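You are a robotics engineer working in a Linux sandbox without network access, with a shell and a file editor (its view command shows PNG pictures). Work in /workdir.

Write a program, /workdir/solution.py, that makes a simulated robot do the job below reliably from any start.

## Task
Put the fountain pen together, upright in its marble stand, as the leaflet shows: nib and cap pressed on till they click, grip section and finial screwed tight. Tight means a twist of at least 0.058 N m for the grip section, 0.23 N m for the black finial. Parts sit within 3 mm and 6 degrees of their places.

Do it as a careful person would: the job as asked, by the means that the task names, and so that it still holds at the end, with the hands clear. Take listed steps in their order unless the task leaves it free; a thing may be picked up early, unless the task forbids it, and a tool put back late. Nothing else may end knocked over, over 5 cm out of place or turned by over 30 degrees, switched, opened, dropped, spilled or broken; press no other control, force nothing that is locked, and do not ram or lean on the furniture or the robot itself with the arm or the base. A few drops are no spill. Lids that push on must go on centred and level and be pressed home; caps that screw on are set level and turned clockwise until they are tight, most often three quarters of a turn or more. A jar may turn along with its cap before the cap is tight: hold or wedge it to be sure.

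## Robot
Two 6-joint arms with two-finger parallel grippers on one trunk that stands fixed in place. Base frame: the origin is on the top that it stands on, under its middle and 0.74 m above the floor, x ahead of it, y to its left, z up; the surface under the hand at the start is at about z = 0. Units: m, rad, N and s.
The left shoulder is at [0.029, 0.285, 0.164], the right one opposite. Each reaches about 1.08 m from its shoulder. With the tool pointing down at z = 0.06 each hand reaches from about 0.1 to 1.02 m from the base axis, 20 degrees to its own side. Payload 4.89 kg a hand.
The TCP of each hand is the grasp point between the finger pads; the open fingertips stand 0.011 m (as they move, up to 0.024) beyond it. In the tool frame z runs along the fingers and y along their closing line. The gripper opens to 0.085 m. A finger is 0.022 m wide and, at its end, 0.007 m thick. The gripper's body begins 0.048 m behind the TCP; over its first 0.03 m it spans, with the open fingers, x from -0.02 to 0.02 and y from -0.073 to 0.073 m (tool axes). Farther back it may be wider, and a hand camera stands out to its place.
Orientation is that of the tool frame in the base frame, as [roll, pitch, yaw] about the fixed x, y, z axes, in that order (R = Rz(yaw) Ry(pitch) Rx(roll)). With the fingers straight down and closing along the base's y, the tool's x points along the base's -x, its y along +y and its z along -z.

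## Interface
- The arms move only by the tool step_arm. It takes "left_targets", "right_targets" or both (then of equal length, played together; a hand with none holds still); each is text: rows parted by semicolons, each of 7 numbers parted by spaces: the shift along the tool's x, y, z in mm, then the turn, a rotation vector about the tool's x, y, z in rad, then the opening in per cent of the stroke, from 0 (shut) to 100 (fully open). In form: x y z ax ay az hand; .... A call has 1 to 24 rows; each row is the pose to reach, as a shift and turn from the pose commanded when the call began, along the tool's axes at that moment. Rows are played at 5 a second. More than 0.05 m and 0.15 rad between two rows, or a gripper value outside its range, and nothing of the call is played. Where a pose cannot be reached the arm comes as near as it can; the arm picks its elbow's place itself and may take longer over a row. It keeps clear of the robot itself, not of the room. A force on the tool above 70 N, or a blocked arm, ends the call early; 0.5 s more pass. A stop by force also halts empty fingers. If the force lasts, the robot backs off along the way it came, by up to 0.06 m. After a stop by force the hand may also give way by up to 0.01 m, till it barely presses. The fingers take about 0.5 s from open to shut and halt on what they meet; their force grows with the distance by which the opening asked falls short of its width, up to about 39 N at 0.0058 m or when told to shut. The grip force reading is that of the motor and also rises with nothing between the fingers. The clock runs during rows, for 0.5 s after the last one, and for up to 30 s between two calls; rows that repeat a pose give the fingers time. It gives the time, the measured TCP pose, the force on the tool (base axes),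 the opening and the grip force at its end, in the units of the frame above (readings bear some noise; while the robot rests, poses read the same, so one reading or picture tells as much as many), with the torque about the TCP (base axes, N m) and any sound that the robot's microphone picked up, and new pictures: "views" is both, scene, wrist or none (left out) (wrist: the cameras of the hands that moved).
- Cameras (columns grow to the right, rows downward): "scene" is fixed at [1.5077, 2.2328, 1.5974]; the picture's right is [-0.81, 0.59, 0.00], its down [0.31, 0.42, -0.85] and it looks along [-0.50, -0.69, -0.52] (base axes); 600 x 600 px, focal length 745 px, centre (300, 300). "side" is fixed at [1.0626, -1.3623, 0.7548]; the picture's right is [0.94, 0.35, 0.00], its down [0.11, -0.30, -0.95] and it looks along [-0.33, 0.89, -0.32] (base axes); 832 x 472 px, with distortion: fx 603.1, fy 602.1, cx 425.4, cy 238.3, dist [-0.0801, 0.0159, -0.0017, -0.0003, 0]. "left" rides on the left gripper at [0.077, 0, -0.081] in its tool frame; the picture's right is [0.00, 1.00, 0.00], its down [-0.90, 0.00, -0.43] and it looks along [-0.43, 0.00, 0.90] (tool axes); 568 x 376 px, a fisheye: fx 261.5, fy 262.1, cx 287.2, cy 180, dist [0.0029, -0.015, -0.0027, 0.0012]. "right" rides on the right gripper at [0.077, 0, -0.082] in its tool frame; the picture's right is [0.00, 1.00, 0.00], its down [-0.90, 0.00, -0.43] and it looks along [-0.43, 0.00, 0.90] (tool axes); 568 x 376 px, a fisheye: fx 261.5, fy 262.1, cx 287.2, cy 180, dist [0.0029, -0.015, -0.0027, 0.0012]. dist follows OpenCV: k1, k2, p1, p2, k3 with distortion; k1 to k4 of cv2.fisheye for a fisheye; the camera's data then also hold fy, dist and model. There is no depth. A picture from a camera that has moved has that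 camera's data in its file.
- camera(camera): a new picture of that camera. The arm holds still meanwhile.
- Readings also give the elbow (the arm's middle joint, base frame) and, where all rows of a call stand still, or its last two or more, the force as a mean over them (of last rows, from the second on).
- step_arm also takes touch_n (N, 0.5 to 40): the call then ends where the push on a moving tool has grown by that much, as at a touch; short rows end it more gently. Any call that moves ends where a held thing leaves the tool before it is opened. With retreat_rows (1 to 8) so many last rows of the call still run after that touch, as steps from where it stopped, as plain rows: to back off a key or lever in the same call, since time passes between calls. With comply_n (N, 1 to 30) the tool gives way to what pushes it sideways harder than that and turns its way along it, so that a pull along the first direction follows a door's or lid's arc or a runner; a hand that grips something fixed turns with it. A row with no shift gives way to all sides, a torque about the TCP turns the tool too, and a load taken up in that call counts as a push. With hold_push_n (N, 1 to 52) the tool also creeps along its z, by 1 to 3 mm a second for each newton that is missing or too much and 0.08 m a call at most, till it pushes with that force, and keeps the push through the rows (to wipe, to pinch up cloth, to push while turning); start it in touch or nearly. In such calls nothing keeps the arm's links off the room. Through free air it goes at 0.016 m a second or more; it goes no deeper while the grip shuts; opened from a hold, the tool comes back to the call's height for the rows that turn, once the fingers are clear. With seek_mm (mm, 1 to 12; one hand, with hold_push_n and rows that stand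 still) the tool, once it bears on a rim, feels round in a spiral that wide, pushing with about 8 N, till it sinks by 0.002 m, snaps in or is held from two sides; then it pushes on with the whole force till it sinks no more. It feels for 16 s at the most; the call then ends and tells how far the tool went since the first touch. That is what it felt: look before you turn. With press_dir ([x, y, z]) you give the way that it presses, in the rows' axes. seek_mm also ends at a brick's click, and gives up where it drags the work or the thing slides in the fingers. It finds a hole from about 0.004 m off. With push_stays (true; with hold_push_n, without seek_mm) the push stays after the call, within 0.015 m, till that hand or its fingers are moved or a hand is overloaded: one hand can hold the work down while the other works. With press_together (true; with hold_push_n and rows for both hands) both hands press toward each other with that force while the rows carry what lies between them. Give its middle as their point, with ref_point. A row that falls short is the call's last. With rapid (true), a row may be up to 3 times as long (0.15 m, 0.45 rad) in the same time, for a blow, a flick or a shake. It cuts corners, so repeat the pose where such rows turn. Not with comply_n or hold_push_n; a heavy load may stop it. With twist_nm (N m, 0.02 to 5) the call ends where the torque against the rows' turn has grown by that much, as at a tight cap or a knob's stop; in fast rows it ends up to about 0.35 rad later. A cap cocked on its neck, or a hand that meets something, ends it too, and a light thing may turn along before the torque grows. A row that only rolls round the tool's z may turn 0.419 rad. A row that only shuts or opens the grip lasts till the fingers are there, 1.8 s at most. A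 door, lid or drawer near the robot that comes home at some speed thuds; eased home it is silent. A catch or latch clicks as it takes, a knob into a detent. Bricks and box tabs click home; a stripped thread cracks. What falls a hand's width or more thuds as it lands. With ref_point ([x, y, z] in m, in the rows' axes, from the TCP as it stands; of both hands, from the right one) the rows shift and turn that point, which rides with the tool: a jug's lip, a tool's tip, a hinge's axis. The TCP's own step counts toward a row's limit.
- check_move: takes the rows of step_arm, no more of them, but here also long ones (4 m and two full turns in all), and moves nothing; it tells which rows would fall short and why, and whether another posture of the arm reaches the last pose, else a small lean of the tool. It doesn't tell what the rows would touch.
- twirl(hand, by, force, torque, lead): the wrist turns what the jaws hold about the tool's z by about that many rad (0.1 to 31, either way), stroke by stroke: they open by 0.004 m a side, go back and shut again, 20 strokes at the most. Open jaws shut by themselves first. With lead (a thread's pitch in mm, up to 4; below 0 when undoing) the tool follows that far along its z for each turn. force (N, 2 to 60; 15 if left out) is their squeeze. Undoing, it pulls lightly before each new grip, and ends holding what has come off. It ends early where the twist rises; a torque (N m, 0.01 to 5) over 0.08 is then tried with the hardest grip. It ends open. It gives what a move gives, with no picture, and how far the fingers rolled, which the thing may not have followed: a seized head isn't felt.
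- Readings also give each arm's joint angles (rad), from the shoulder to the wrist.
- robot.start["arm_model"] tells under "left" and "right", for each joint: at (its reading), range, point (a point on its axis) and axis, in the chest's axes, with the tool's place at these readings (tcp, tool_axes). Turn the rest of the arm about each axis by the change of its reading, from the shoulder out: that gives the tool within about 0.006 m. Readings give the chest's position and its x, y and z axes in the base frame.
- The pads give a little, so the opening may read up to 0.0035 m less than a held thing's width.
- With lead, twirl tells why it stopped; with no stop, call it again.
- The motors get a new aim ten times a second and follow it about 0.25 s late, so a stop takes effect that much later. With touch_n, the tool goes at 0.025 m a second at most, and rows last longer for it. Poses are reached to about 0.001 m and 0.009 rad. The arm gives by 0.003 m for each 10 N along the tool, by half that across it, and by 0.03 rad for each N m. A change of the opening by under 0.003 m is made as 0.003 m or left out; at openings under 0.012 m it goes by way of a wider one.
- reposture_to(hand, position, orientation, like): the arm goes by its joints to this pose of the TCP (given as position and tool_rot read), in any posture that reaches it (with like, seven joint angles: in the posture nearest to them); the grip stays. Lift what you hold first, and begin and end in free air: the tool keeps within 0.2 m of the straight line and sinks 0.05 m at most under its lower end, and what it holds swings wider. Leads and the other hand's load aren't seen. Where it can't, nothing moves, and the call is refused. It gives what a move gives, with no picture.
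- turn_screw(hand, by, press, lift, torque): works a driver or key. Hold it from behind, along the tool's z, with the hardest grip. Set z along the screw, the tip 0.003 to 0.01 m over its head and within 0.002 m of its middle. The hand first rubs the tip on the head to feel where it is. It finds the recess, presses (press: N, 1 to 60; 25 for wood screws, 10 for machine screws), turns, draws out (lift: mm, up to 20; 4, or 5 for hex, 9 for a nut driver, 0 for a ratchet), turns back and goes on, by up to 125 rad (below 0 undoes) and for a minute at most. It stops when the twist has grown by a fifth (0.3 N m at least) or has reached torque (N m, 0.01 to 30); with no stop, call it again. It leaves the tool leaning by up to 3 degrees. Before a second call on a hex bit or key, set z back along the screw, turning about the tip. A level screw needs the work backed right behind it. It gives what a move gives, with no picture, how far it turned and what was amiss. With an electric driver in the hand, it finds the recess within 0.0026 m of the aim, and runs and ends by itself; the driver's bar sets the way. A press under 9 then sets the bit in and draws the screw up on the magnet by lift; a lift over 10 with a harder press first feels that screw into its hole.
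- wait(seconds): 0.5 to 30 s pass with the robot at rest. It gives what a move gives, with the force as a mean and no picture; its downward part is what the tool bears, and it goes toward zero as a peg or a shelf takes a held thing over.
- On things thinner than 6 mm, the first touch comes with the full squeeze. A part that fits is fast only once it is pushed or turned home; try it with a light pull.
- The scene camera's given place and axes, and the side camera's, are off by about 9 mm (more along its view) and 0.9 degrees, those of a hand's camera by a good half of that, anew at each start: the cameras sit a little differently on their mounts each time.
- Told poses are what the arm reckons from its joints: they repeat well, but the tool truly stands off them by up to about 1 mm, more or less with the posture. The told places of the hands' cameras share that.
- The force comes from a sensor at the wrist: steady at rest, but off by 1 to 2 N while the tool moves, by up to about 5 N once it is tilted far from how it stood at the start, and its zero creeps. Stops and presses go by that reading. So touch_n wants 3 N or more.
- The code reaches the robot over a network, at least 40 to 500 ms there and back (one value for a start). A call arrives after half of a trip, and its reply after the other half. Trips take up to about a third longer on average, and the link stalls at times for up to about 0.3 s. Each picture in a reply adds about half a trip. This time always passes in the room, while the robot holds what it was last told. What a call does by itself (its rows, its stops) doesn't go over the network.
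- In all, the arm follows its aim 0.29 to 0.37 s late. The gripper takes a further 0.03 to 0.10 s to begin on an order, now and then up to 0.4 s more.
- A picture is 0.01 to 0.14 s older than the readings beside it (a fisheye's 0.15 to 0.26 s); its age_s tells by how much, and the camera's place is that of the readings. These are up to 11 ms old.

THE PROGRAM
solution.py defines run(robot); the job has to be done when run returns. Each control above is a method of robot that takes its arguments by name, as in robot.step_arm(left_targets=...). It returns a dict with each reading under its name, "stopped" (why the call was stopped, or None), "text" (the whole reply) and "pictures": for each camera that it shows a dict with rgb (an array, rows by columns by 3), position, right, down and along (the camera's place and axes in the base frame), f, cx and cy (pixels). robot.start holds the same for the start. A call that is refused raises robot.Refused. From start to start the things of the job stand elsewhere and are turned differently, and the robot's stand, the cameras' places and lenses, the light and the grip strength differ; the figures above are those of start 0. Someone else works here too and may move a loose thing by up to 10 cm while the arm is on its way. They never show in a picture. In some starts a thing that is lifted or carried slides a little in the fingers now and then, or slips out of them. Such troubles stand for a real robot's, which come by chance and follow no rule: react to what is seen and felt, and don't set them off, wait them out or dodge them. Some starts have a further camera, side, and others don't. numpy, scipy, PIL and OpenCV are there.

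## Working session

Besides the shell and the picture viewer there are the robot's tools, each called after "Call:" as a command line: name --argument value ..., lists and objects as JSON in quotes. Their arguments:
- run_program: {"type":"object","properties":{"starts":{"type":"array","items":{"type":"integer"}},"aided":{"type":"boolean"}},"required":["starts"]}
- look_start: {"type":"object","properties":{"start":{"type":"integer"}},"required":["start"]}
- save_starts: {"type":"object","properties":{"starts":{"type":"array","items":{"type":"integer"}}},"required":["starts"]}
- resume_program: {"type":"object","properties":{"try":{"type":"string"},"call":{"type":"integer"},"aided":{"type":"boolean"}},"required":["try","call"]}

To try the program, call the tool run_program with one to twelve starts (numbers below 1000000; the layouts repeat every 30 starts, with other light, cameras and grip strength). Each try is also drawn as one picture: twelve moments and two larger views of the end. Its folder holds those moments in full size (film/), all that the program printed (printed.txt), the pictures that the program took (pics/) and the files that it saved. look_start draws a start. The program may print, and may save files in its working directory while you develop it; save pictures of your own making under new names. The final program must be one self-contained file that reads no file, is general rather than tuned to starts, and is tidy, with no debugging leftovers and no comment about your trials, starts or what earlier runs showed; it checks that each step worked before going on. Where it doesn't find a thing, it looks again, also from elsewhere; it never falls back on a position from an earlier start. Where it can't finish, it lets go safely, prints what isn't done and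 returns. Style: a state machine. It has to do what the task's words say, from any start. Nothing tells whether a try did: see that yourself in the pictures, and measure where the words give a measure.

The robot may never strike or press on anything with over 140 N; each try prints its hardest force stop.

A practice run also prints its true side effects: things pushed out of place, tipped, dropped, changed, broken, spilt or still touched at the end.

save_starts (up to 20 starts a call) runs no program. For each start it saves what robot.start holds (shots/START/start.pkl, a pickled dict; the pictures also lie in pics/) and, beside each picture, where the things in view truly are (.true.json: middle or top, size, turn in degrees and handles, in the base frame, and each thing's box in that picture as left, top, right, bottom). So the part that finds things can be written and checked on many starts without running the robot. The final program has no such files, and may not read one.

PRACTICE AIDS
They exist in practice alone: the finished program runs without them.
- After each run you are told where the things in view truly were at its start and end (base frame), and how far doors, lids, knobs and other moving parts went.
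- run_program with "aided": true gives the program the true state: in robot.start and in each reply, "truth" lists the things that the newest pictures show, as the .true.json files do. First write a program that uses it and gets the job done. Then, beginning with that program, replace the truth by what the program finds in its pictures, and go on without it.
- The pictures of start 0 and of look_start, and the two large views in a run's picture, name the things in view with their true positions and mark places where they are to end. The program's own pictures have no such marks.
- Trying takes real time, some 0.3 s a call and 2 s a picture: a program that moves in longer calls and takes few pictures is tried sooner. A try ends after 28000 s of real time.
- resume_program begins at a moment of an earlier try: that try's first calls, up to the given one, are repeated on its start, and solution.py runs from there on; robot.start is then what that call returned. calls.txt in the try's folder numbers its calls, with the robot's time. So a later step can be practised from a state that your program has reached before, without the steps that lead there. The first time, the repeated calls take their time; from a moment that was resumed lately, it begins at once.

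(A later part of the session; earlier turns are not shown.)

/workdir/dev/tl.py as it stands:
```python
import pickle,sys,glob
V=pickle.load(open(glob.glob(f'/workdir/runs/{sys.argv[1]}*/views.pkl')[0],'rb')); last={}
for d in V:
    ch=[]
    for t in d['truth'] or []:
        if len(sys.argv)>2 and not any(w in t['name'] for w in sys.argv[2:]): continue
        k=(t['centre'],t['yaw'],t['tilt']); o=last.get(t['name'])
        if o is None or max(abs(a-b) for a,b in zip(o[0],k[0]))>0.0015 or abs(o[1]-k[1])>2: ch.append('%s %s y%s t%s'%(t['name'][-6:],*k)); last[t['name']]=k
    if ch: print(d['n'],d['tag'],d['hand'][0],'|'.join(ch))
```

Call:
run_program --starts '[0]' --aided true

```text
start 0: the program ran to its end; ended at 1179 s after 657 calls; force stops 0; side effects: none; picture: runs/026_start0/film.png
truly, at the start (base frame, m): pen barrel middle [0.595, -0.12, 0.053], turned 90.0 degrees; ink cartridge middle [0.595, -0.2, 0.05], turned 90.0 degrees; gold band middle [0.495, -0.12, 0.024], turned 90.0 degrees; pocket clip middle [0.532, -0.096, 0.018], turned 49.0 degrees; grip section middle [0.581, 0.011, 0.016], turned 90.0 degrees; gold nib middle [0.428, 0.156, 0.014], turned 37.0 degrees; teal pen cap middle [0.525, 0.235, 0.019], turned 142.0 degrees; black finial middle [0.622, 0.122, 0.018], turned -46.0 degrees; marble pen stand middle [0.505, 0.0, 0.035], turned 90.0 degrees; fountain pen board middle [0.515, 0.0, 0.03], turned 90.0 degrees; fountain pen leaflet middle [0.239, 0.0, 0.133], turned 90.0 degrees
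truly, at the end (base frame, m): pen barrel middle [0.505, 0.0, 0.075], turned 121.0 degrees; ink cartridge middle [0.505, 0.001, 0.084], turned 118.0 degrees; gold band middle [0.505, 0.0, 0.104], turned 120.0 degrees; pocket clip middle [0.507, 0.0, 0.154], turned 89.0 degrees; grip section middle [0.505, 0.0, 0.121], turned 104.0 degrees; teal pen cap middle [0.505, 0.0, 0.145], turned -113.0 degrees; black finial middle [0.505, 0.0, 0.185], turned -46.0 degrees
The pen is put together.
calls 657 clock 1179 real 2337 {'nib RECOVER': 1}
```

```bash
cd /workdir; cut -c1-175 runs/026_start0/log.txt
```

```text
 SURVEY #0 t0 r0
  cal 0.83 n10 [ 0.5054 -0.0002] off [-0.1 -0.4  0.1] [ 0.   0.4 -0.5]
  seen rrel 0.88(0), nial 0.87(0), tion 0.82(0),  nib 0.76(0), cap 0.74(1), idge 0.73(0), clip 0.72(0), band 0.52(0)
 NEXT #22 t45 r59
rrel FIND #22 t45 r59
  seen band 0.89(2), rrel 0.83(1), idge 0.66(1), clip 0.60(0)
rrel PICK #26 t64 r78
  grasp right 3.3 (0.0, 0.0, 0.048, 0.011) open 25
  w15.1
rrel CARRY #32 t81 r95
rrel ALIGN #35 t92 r113
  fit #37 0.69/114 all 0.72 [-0.3  0.3 67.5] tilt 0.2 spin -0 dhold [-0.3 -0.1 -0.3] 0 st [0.3 0.1] TRUE z68 t0 y0.0
rrel ALIGN #39 t95 r119
  fit #41 0.68/114 all 0.73 [-0.3  0.2 57.1] tilt 0.2 spin -0 dhold [ 0.1 -0.2  0.4] 0 st [ 0.2 -0.1] TRUE z58 t0 y0.0
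rrel INSERT #45 t99 r127
rrel VERIFY #48 t106 r136
  fit #50 0.77/126 all 0.76 [ 0.1  0.3 25. ] tilt 0.6 spin -0  st [ 0.1 -0.2] TRUE z26 t0 y0.0
rrel NEXT #50 t106 r138
idge FIND #50 t106 r138
  seen idge 0.64(0)
idge PICK #55 t120 r153
  grasp right 3.0 (0.0, 0.0, 0.057, 0.011) open 16
  w7.3
idge CARRY #61 t130 r165
idge ALIGN #64 t145 r186
  fit #66 0.62/75 all 0.76 [ -0.2  -0.8 119.6] tilt 0.1 spin 0 dhold [ 0.1 -0.5 -0.1] 0 st [-0.3 -0.1] TRUE z120 t0 y0.0
idge ALIGN #68 t148 r191
  fit #70 0.64/75 all 0.76 [ -0.6  -0.5 110.1] tilt 1.0 spin -0 dhold [-0.7 -0.6  0.2] 1 st [ 0.1 -0.1] TRUE z110 t0 y0.0
idge INSERT #72 t150 r197
idge VERIFY #76 t160 r218
  fit #78 0.47/14 all 0.77 [-0.  -0.  38.8] tilt 0.3 spin -0  st [-0.2 -0.1] TRUE z38 t0 y11.0
idge NEXT #78 t160 r220
band FIND #78 t160 r220
  seen clip 0.57(1), band 0.48(1)
band PICK #82 t169 r231
  grasp right 3.4 (0.0, 0.0, -0.002, 0.011) open 28
  w18.9
band CARRY #88 t180 r244
band ALIGN #92 t194 r269
  fit #94 0.82/77 all 0.74 [-184.4 -291.   485. ] tilt 1.3 spin -165 dhold [-1.4  0.4 -2.1] 1 st [-0.5  0.1] TRUE z488 t0 y-165.0
band ALIGN #101 t224 r315
  fit #103 0.59/76 all 0.72 [ -0.3  -1.  120.5] tilt 3.4 spin -0 dhold [ 0.7 -0.3  4.1] 4 st [0.6 0.5] TRUE z121 t1 y0.0
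band CARRY #104 t227 r322
band ALIGN #109 t245 r349
  fit #111 0.77/75 all 0.78 [-184.6 -291.7  487.1] tilt 1.0 spin -165 dhold [-0.9  0.3 -1.6] 3 st [-0.  -0.7] TRUE z491 t0 y-165.0
band ALIGN #118 t275 r390
  fit #120 0.57/63 all 0.72 [  1.1  -0.4 117.9] tilt 4.4 spin 0 dhold [ 1.1 -0.4  1.9] 4 st [0.3 0.7] TRUE z118 t1 y0.0
band INSERT #127 t283 r404
band VERIFY #130 t289 r411
  fit #132 0.73/46 all 0.78 [ 0.2  0.  91.1] tilt 0.4 spin 0  st [-0.2 -0.2] TRUE z92 t0 y0.0
band NEXT #132 t289 r413
tion FIND #132 t289 r413
  seen tion 0.77(0)
tion PICK #138 t303 r428
  grasp left 2.6 (75.0, 180.0, 0.001, 0.0055) open 24
  w14.9
tion CARRY #144 t315 r443
tion ALIGN #148 t329 r470
  fit #150 0.86/88 all 0.75 [  0.8   1.4 125.6] tilt 2.4 spin -130 dhold [-0.5  0.  -1. ] 2 st [-1.  -0.2] TRUE z125 t3 y-24.0
tion ALIGN #152 t332 r478
  fit #154 0.71/70 all 0.72 [ -0.1  -0.  115.8] tilt 0.4 spin -130 dhold [ 0.2  0.  -0.2] 0 st [-0.2  0.2] TRUE z116 t1 y-24.0
tion INSERT #161 t339 r493
  #162 stopped in row 7 (left hand): the force on the tool changed   F[0.3, -2.1, 3.8] T[0.13, -0.17, -0.13] w14.9
tion ALIGN #163 t342 r501
  fit #165 0.75/72 all 0.73 [  0.1   0.4 115.6] tilt 0.5 spin -130 dhold [-0.2  0.   0.2] 0 st [-0.1 -0.1] TRUE z116 t1 y-25.0
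tion INSERT #167 t345 r508
tion VERIFY #170 t350 r517
  fit #172 0.75/131 all 0.78 [  0.    0.  101.8] tilt 0.4 spin -130  st [ 0.  -0.4] TRUE z102 t0 y-24.0
tion HOLD #172 t350 r519
  fit #179 0.83/123 all 0.81 [  0.   -0.2 101.8] tilt 0.3 spin -130  st [-0.2 -0.7] TRUE z102 t0 y-24.0
tion SCREW #182 t377 r546
  fit #184 0.88/133 all 0.83 [ -0.1  -0.1 102. ] tilt 0.7 spin -130  st [0.8 0.9] TRUE z102 t0 y-24.0
tion SCREW #224 t440 r798
  fit #226 0.84/130 all 0.80 [ 0.   0.1 99.4] tilt 0.2 spin -0  st [0.3 0.2] TRUE z100 t0 y-106.0
  #261 stopped in row 4 (right hand): the torque grew by the amount  F[-1.4, 0.9, -0.7] T[-0.16, -0.1, -0.04] w15.1
tion TIGHTEN #263 t495 r1007
  #265 stopped in row 5 (right hand): the torque grew by the amount  F[0.4, 0.3, 0.0] T[0.02, -0.06, -0.1] w15.1
tion NEXT #271 t507 r1039
nib FIND #271 t507 r1039
  seen  nib 0.71(0)
nib PICK #276 t520 r1051
  grasp left 2.6 (90.0, 180.0, 0.0095, 0.0032) open 19
  TROUBLE the left jaws shut to 0.0 mm, not 9.8
nib RECOVER #283 t533 r1065
nib FIND #283 t533 r1065
  seen  nib 0.75(0)
nib FIND #287 t541 r1073
  seen  nib 0.69(1)
nib PICK #293 t561 r1093
  grasp left 2.6 (90.0, 180.0, 0.0095, 0.0032) open 19
  w10.0
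nib CARRY #299 t574 r1106
nib ALIGN #303 t588 r1123
  fit #305 0.67/85 all 0.73 [ -0.1   0.9 140.8] tilt 0.7 spin -20 dhold [ 0.2  0.7 -0.7] 0 st [-0.6 -0.5] TRUE z141 t1 y-25.0
nib ALIGN #307 t591 r1129
  fit #309 0.71/84 all 0.74 [ -0.2   0.1 131.2] tilt 0.4 spin -20 dhold [ 0.1  0.2 -0.3] 0 st [0.1 0.1] TRUE z132 t1 y-25.0
nib INSERT #316 t598 r1140
nib VERIFY #319 t602 r1146
  fit #321 0.84/147 all 0.83 [ -0.2  -0.2 117.9] tilt 0.2 spin -21  st [-0.3  0.1] TRUE z118 t0 y-21.0
nib PRESS #321 t602 r1149
  fit #327 0.94/18 all 0.74 [ -0.   -0.1 117.7] tilt 0.3 spin -20  st [0.3 0.5] TRUE z118 t0 y-21.0
  #332  snap F[0.1, 0.3, 12.8] T[0.05, 0.16, 0.0] w10.5
nib FACE #335 t631 r1184
  fit #340 0.67/64 all 0.76 [  0.1   0.2 116.7] tilt 1.1 spin -16  st [-0.1  0.3] TRUE z117 t0 y-21.0
nib FACE #354 t661 r1218
  fit #357 0.62/59 all 0.74 [  0.   -0.  116.6] tilt 0.1 spin -7  st [-0.2 -0. ] TRUE z117 t0 y-5.0
nib FACE #368 t679 r1239
  fit #371 0.57/56 all 0.74 [ -0.    0.1 116.7] tilt 0.3 spin 4  st [-0.1 -0. ] TRUE z117 t0 y1.0
nib FACE #382 t697 r1261
  fit #385 0.61/58 all 0.75 [ -0.    0.  116.8] tilt 0.1 spin -2  st [ 0.2 -0.1] TRUE z117 t0 y-2.0
nib FACE #399 t717 r1284
  fit #402 0.59/59 all 0.74 [ -0.    0.1 116.6] tilt 0.1 spin 1  st [0.1 0.2] TRUE z117 t0 y0.0
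nib NEXT #402 t719 r1288
cap FIND #402 t719 r1288
  seen cap 0.66(1)
cap PICK #406 t728 r1298
  grasp left 3.2 (45.0, 0.0, 0.04, 0.008) open 28
  w19.7
cap CARRY #413 t747 r1318
cap ALIGN #416 t757 r1332
  fit #418 0.89/107 all 0.75 [ -0.3   0.2 171. ] tilt 0.5 spin 30 dhold [-0.7  0.1 -0.6] 0 st [ 0.6 -0.3] TRUE z171 t0 y-212.0
cap ALIGN #420 t761 r1339
  fit #422 0.81/107 all 0.76 [ -0.2  -0.4 132.7] tilt 0.6 spin 30 dhold [ 0.5  0.1 -0.4] 0 st [ 0.3 -0. ] TRUE z133 t1 y-212.0
cap INSERT #426 t766 r1347
cap VERIFY #429 t773 r1358
  fit #431 0.78/202 all 0.78 [-0.1  0.2 98.6] tilt 0.4 spin 30  st [ 0.1 -0.2] TRUE z99 t0 y-212.0
cap PRESS #431 t773 r1360
  fit #434 0.76/197 all 0.76 [-0.   0.2 98.7] tilt 0.6 spin 30  st [0.1 0.3] TRUE z99 t0 y-212.0
  #443  snap F[-0.8, 0.5, 21.6] T[0.11, 0.21, 0.01] w19.7
cap NEXT #446 t798 r1390
clip FIND #446 t798 r1390
  seen clip 0.66(0)
clip PICK #452 t816 r1407
  grasp right 2.9 (55.0, 0.0, -0.0015, 0.008) open 28
  w19.2
clip CARRY #458 t829 r1420
clip ALIGN #462 t844 r1441
  fit #464 0.73/100 all 0.78 [  2.    0.6 232.2] tilt 2.4 spin 9 dhold [0.7 0.7 1.7] 3 st [-0.6 -0.2] TRUE z192 t1 y8.0
clip ALIGN #466 t850 r1449
  fit #468 0.69/84 all 0.77 [  1.4   0.6 178.2] tilt 1.1 spin 10 dhold [-0.2 -0.2 -0.4] 2 st [ 0.1 -0.1] TRUE z138 t2 y9.0
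clip INSERT #472 t854 r1457
clip VERIFY #475 t859 r1463
  fit #477 0.96/136 all 0.86 [ -0.1  -0.1 161.7] tilt 0.4 spin 12  st [0.2 0.1] TRUE z122 t0 y12.0
clip FACE #477 t859 r1466
  fit #481 0.89/151 all 0.83 [  0.1  -0.1 162. ] tilt 0.3 spin 13  st [-0.8 -0.2] TRUE z122 t0 y12.0
clip FACE #495 t890 r1501
  fit #498 0.85/148 all 0.81 [ -0.   -0.2 162.1] tilt 0.1 spin 0  st [ 0.1 -0.1] TRUE z122 t0 y0.0
clip NEXT #498 t892 r1507
nial FIND #498 t892 r1507
  seen nial 0.77(1)
nial PICK #503 t906 r1520
  grasp right 3.0 (0.0, 0.0, 0.003, 0.011) open 27
  w18.4
nial CARRY #511 t925 r1539
nial ALIGN #514 t937 r1555
  fit #516 0.82/61 all 0.79 [ -0.9  -0.  190.1] tilt 1.3 spin 0 dhold [-0.2 -0.   0.6] 1 st [0.9 0.1] TRUE z190 t0 y-135.0
nial ALIGN #518 t940 r1561
  fit #520 0.85/58 all 0.79 [  0.1   0.3 179. ] tilt 0.4 spin -0 dhold [ 0.2 -0.1  0.2] 0 st [0.  0.5] TRUE z178 t1 y-136.0
nial INSERT #527 t948 r1574
nial VERIFY #530 t953 r1581
  fit #532 0.75/99 all 0.80 [  0.1  -0.2 172.8] tilt 0.1 spin 0  st [-0.1 -0.2] TRUE z173 t0 y-136.0
nial HOLD #532 t953 r1583
  fit #540 0.66/76 all 0.78 [ -0.1  -0.2 172.9] tilt 0.4 spin -0  st [-1. -1.] TRUE z173 t0 y-136.0
nial SCREW #543 t983 r1611
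  fit #545 0.58/72 all 0.71 [  0.1  -0.4 172.7] tilt 0.2 spin -0  st [0.4 0.4] TRUE z173 t0 y-136.0
nial SCREW #575 t1036 r1809
  fit #577 0.63/79 all 0.71 [  0.2  -0.2 170.5] tilt 0.1 spin -0  st [ 0.  -0.2] TRUE z171 t0 y-216.0
nial SCREW #605 t1087 r2035
  fit #607 0.53/65 all 0.67 [ -0.   -0.2 166.7] tilt 0.5 spin 0  st [0.1 0.3] TRUE z168 t1 y64.0
  #627 stopped in row 5 (right hand): the torque grew by the amount  F[-0.2, 1.8, 0.4] T[-0.42, 0.11, -0.07] w18.4
nial TIGHTEN #629 t1125 r2216
  #631 stopped in row 20 (right hand): the torque grew by the amoun  F[-0.6, 0.3, -0.1] T[-0.06, -0.07, -0.18] w18.1
nial FACE #637 t1141 r2290
  fit #641 0.81/99 all 0.80 [ -0.6  -0.1 161.9] tilt 0.6 spin -7  st [-0.1  0.3] TRUE z122 t0 y-7.0
nial FACE #652 t1166 r2323
  fit #655 0.89/77 all 0.81 [ -0.6  -0.1 161.8] tilt 0.2 spin -0  st [0.1 0.1] TRUE z122 t0 y-1.0
nial NEXT #655 t1168 r2328
 INSPECT #655 t1168 r2328
```

View /workdir/runs/026_start0/film.png

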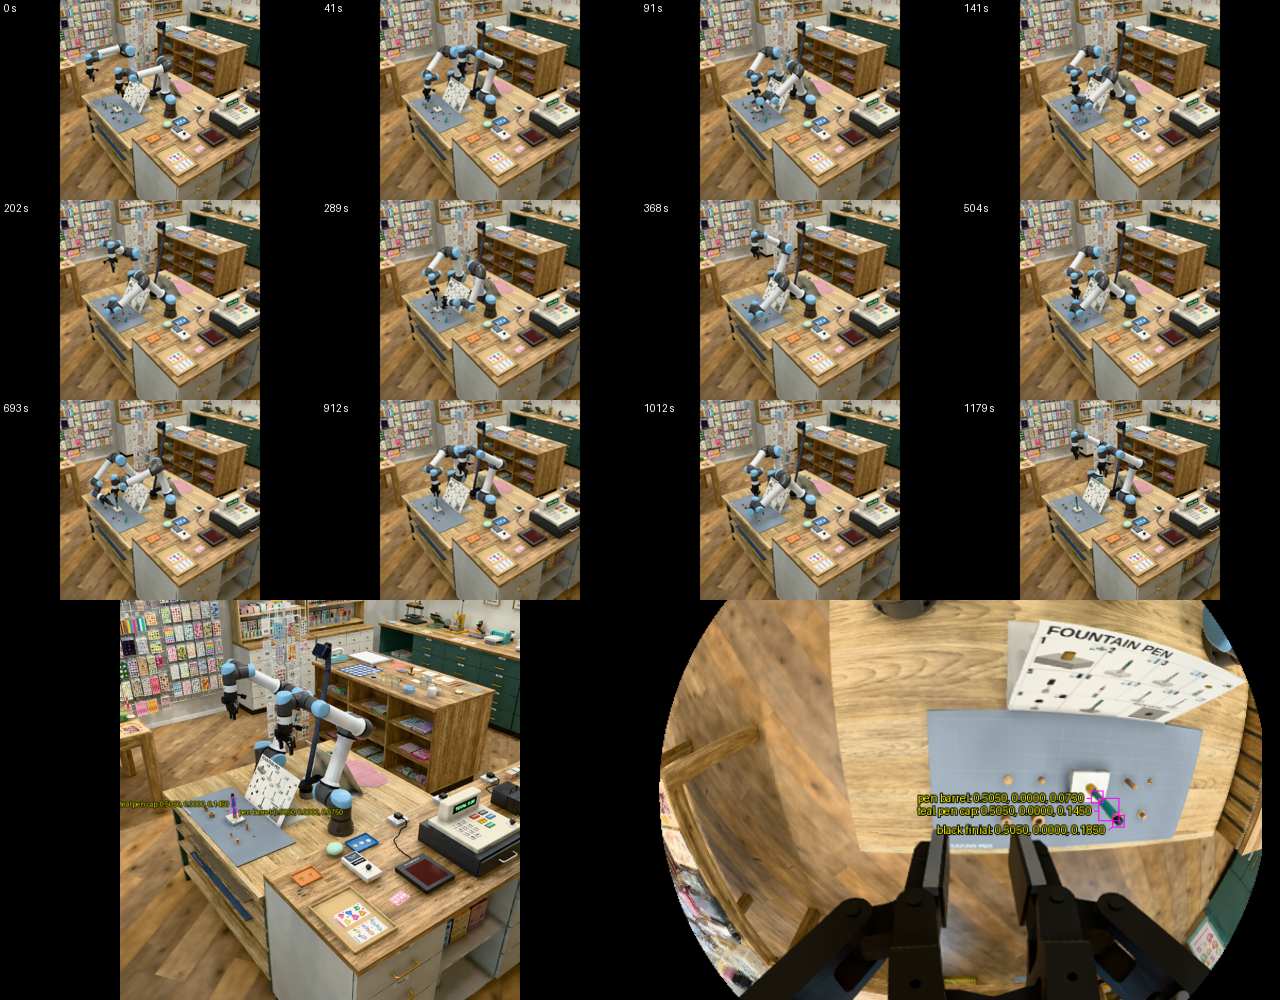

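```bash
cd /workdir; grep -v taken runs/022_start0/printed.txt | cut -c1-190 | sed -n '4,9p;20,40p'; grep -v taken runs/023_start0/printed.txt | cut -c1-170 | head -16; cd dev; python tl.py 026 nib finial cap | cut -c1-150 | tail -22; sed -n 186,226p ../runs/026_start0/calls.txt | awk '{printf "%s ",$2}'
```

```text
holds      t764 l [  7.1   9.2 111.3]  F [1.2, -2.1, 3.2] T [0.05, -0.12, -0.14] w18.9 g39  
on pen [ -0.   -0.4 173.1] tilt 0.9 spin -10 [ 0.64 70.8 ] axis [ 0.  -0.  -0.  -3.6  0.3]
       et clip [0.505, -0.002] y-7.0 t0 z0.131 | pen cap [0.505, 0.0] y160.0 t0 z0.107 |  finial [0.505, 0.0] y-56.0 t0 z0.182
above      t773 r [  0.   -0.1 200.3]  F [0.6, 0.7, 0.1] T [-0.12, 0.11, -0.01] w27.3 g0  
STATE held call 472
0 130 Tz 0.05 Fz 0.0 z 200.2        et clip [0.504, -0.002] y-7.0 t0 z0.131 | pen cap [0.505, 0.0] y159.0 t0 z0.107 |  finial [0.504, 0.0] y174.0 t0 z0.182
11 1561 Tz 0.01 Fz 0.5 z 195.8 
12 1691 Tz 0.01 Fz 0.3 z 195.3        et clip [0.504, -0.001] y-8.0 t1 z0.131 | pen cap [0.505, 0.0] y158.0 t1 z0.107 |  finial [0.504, 0.0] y52.0 t1 z0.177
13 1821 Tz 0.01 Fz -0.4 z 195.4 
14 1951 Tz 0.03 Fz 0.1 z 194.8 
15 2081 Tz -0.02 Fz 0.8 z 194.3        et clip [0.504, -0.001] y-8.0 t1 z0.131 | pen cap [0.505, 0.0] y158.0 t1 z0.107 |  finial [0.504, 0.0] y22.0 t1 z0.176
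16 2134 Tz -0.16 Fz -0.1 z 194.1 stopped in row 5 (ri       et clip [0.505, -0.002] y-8.0 t1 z0.131 | pen cap [0.505, 0.0] y158.0 t1 z0.107 |  finial [0.504, -0.001] y-33.0 t1 z0.176
STATE snug call 547
Tz 0.19       et clip [0.504, -0.001] y-9.0 t1 z0.131 | pen cap [0.505, 0.0] y157.0 t1 z0.107 |  finial [0.504, -0.001] y-44.0 t1 z0.176
Tz 0.17       et clip [0.504, -0.002] y-10.0 t1 z0.131 | pen cap [0.505, 0.0] y157.0 t1 z0.107 |  finial [0.504, -0.001] y-51.0 t1 z0.176
Tz 0.05       et clip [0.504, -0.002] y-10.0 t1 z0.131 | pen cap [0.505, 0.0] y157.0 t1 z0.107 |  finial [0.504, -0.001] y-52.0 t1 z0.176
Tz 0.17       et clip [0.504, -0.001] y-11.0 t1 z0.131 | pen cap [0.505, 0.0] y157.0 t1 z0.107 |  finial [0.504, -0.001] y-62.0 t1 z0.176
Tz 0.04       et clip [0.504, -0.001] y-11.0 t1 z0.131 | pen cap [0.505, 0.0] y157.0 t1 z0.107 |  finial [0.504, -0.001] y-62.0 t1 z0.176
Tz 0.09       et clip [0.504, -0.001] y-11.0 t1 z0.131 | pen cap [0.505, 0.0] y157.0 t1 z0.107 |  finial [0.504, -0.001] y-63.0 t1 z0.176
zero [[0.02, 0.01, 0.02, 0.01, 0.01, 0.01], [-0.09, -0.09, -0.1, -0.08, -0.08, -0.1]]
shut [[-0.0, -0.04, -0.04], [0.02, -0.01, 0.01]]       pen cap [0.505, 0.0] y158.0 t1 z0.107 |  finial [0.505, -0.001] y-32.0 t1 z0.176
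+6 0.05 [[0.06, 0.06], [-0.1, -0.15]]       pen cap [0.505, 0.0] y157.0 t1 z0.107 |  finial [0.505, 0.0] y-37.0 t1 z0.176
+6 0.19 [[0.16, 0.09], [-0.16, -0.11]]       pen cap [0.505, 0.0] y157.0 t1 z0.107 |  finial [0.504, -0.001] y-42.0 t1 z0.176
+6 0.19 [[0.15, 0.13], [-0.17, -0.15]]       pen cap [0.505, 0.0] y157.0 t1 z0.107 |  finial [0.504, -0.001] y-47.0 t1 z0.176
+6 0.18 [[0.03, 0.01], [-0.08, -0.05]]       pen cap [0.505, 0.0] y157.0 t1 z0.107 |  finial [0.504, -0.001] y-50.0 t1 z0.176
+6 0.12 [[-0.09, -0.06], [0.1, 0.03]]       pen cap [0.505, 0.0] y157.0 t1 z0.107 |  finial [0.504, -0.001] y-50.0 t1 z0.176
+6 0.17 [[0.09, -0.0], [-0.09, -0.01]]       pen cap [0.505, 0.0] y157.0 t1 z0.107 |  finial [0.504, -0.001] y-50.0 t1 z0.176
+6 0.23 [[0.15, 0.05], [-0.22, -0.08]]       pen cap [0.505, 0.0] y157.0 t1 z0.107 |  finial [0.504, -0.001] y-51.0 t1 z0.176
+6 0.23 [[0.19, 0.11], [-0.23, -0.19]]       pen cap [0.505, 0.0] y157.0 t1 z0.107 |  finial [0.504, -0.001] y-56.0 t1 z0.176
+6 0.34 [[0.27, 0.17], [-0.32, -0.2]]       pen cap [0.504, 0.0] y157.0 t1 z0.107 |  finial [0.504, -0.001] y-61.0 t1 z0.176
+6 0.32 [[0.26, 0.21], [-0.28, -0.24]]       pen cap [0.505, 0.0] y157.0 t1 z0.107 |  finial [0.504, -0.001] y-63.0 t1 z0.176
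open [[0.02, 0.01, 0.01], [-0.01, 0.02, -0.04]]       pen cap [0.505, 0.0] y157.0 t1 z0.107 |  finial [0.504, -0.001] y-62.0 t1 z0.176
   >> fingers rolled: 0.803 ['fingers rolled', 'strokes']
   >> strokes: 1 ['fingers rolled', 'strokes']
['fingers rolled: 0.803', 'strokes: 1']
2  SURVEY l ld nib [0.428, 0.156, 0.014] y37.0 t90|en cap [0.525, 0.235, 0.019] y142.0 t90|finial [0.622, 0.122, 0.018] y-46.0 t0
285 nib FIND l ld nib [0.442, 0.099, 0.014] y50.0 t90
304 nib ALIGN l ld nib [0.506, 0.001, 0.17] y65.0 t1
308 nib ALIGN l ld nib [0.506, 0.0, 0.161] y65.0 t1
320 nib VERIFY l ld nib [0.505, 0.0, 0.147] y69.0 t0
356 nib FACE l ld nib [0.505, 0.0, 0.146] y85.0 t0
370 nib FACE l ld nib [0.505, -0.001, 0.146] y91.0 t0
384 nib FACE l ld nib [0.505, -0.001, 0.146] y88.0 t0
417 cap ALIGN l en cap [0.505, -0.001, 0.218] y-122.0 t0
421 cap ALIGN l en cap [0.505, -0.002, 0.18] y-122.0 t1
430 cap VERIFY l en cap [0.505, 0.0, 0.146] y-122.0 t0
515 nial ALIGN l finial [0.504, 0.0, 0.208] y-45.0 t0
519 nial ALIGN l finial [0.505, 0.0, 0.197] y-46.0 t1
531 nial VERIFY l finial [0.505, 0.0, 0.191] y-46.0 t0
576 nial SCREW l finial [0.505, 0.0, 0.189] y-126.0 t0
606 nial SCREW l finial [0.504, 0.0, 0.187] y154.0 t1
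640 nial FACE l finial [0.505, 0.0, 0.185] y-53.0 t0
654 nial FACE l en cap [0.505, 0.0, 0.145] y-113.0 t0|finial [0.505, 0.0, 0.185] y-46.0 t0
379.9 380.9 381.8 382.8 385.5 386.8 388.8 390.1 391.9 393.2 395.1 396.5 398.3 399.6 401.6 402.9 404.7 406.0 407.9 409.3 411.2 412.6 414.6 416.1 418.1 419.4 421.8 422.9 424.7 426.1 428.2 429.6 431.3 432.6 434.6 435.9 437.7 438.9 440.4 440.5 440.6 
```

```bash
cd /workdir; wc -l src/*.py; ls dev; ls
```

```text
   108 src/s00_head.py
   143 src/s10_shape.py
   131 src/s20_things.py
   216 src/s30_view.py
   140 src/s40_arm.py
    98 src/s50_rig.py
   160 src/s60_plan.py
   258 src/s70_find.py
    46 src/s75_pen.py
   246 src/s80_grasp.py
   150 src/s85_work.py
   370 src/s90_job.py
  2066 total
__pycache__
a1.py
base.py
build.py
c1.py
c10.py
c11.py
c12.py
c13.py
c14.py
c15.py
c2.py
c3.py
c4.py
c5.py
c6.py
c7.py
c8.py
c9.py
drv.py
e1.py
ed.py
exp.py
f1.py
g1.py
g2.py
g3.py
g4.py
g5.py
g6.py
g7.py
g8.py
job.py
kin.py
ld.py
lib.py
n1.py
n2.py
off.py
sv.py
t1.py
t2.py
t3.py
tl.py
v1.py
v2.py
v3.py
v4.py
v5.py
v6.py
v7.py
vdev.py
view.py
dev
pics
runs
shots
solution.py
src
start0
tmp
truth.txt
```

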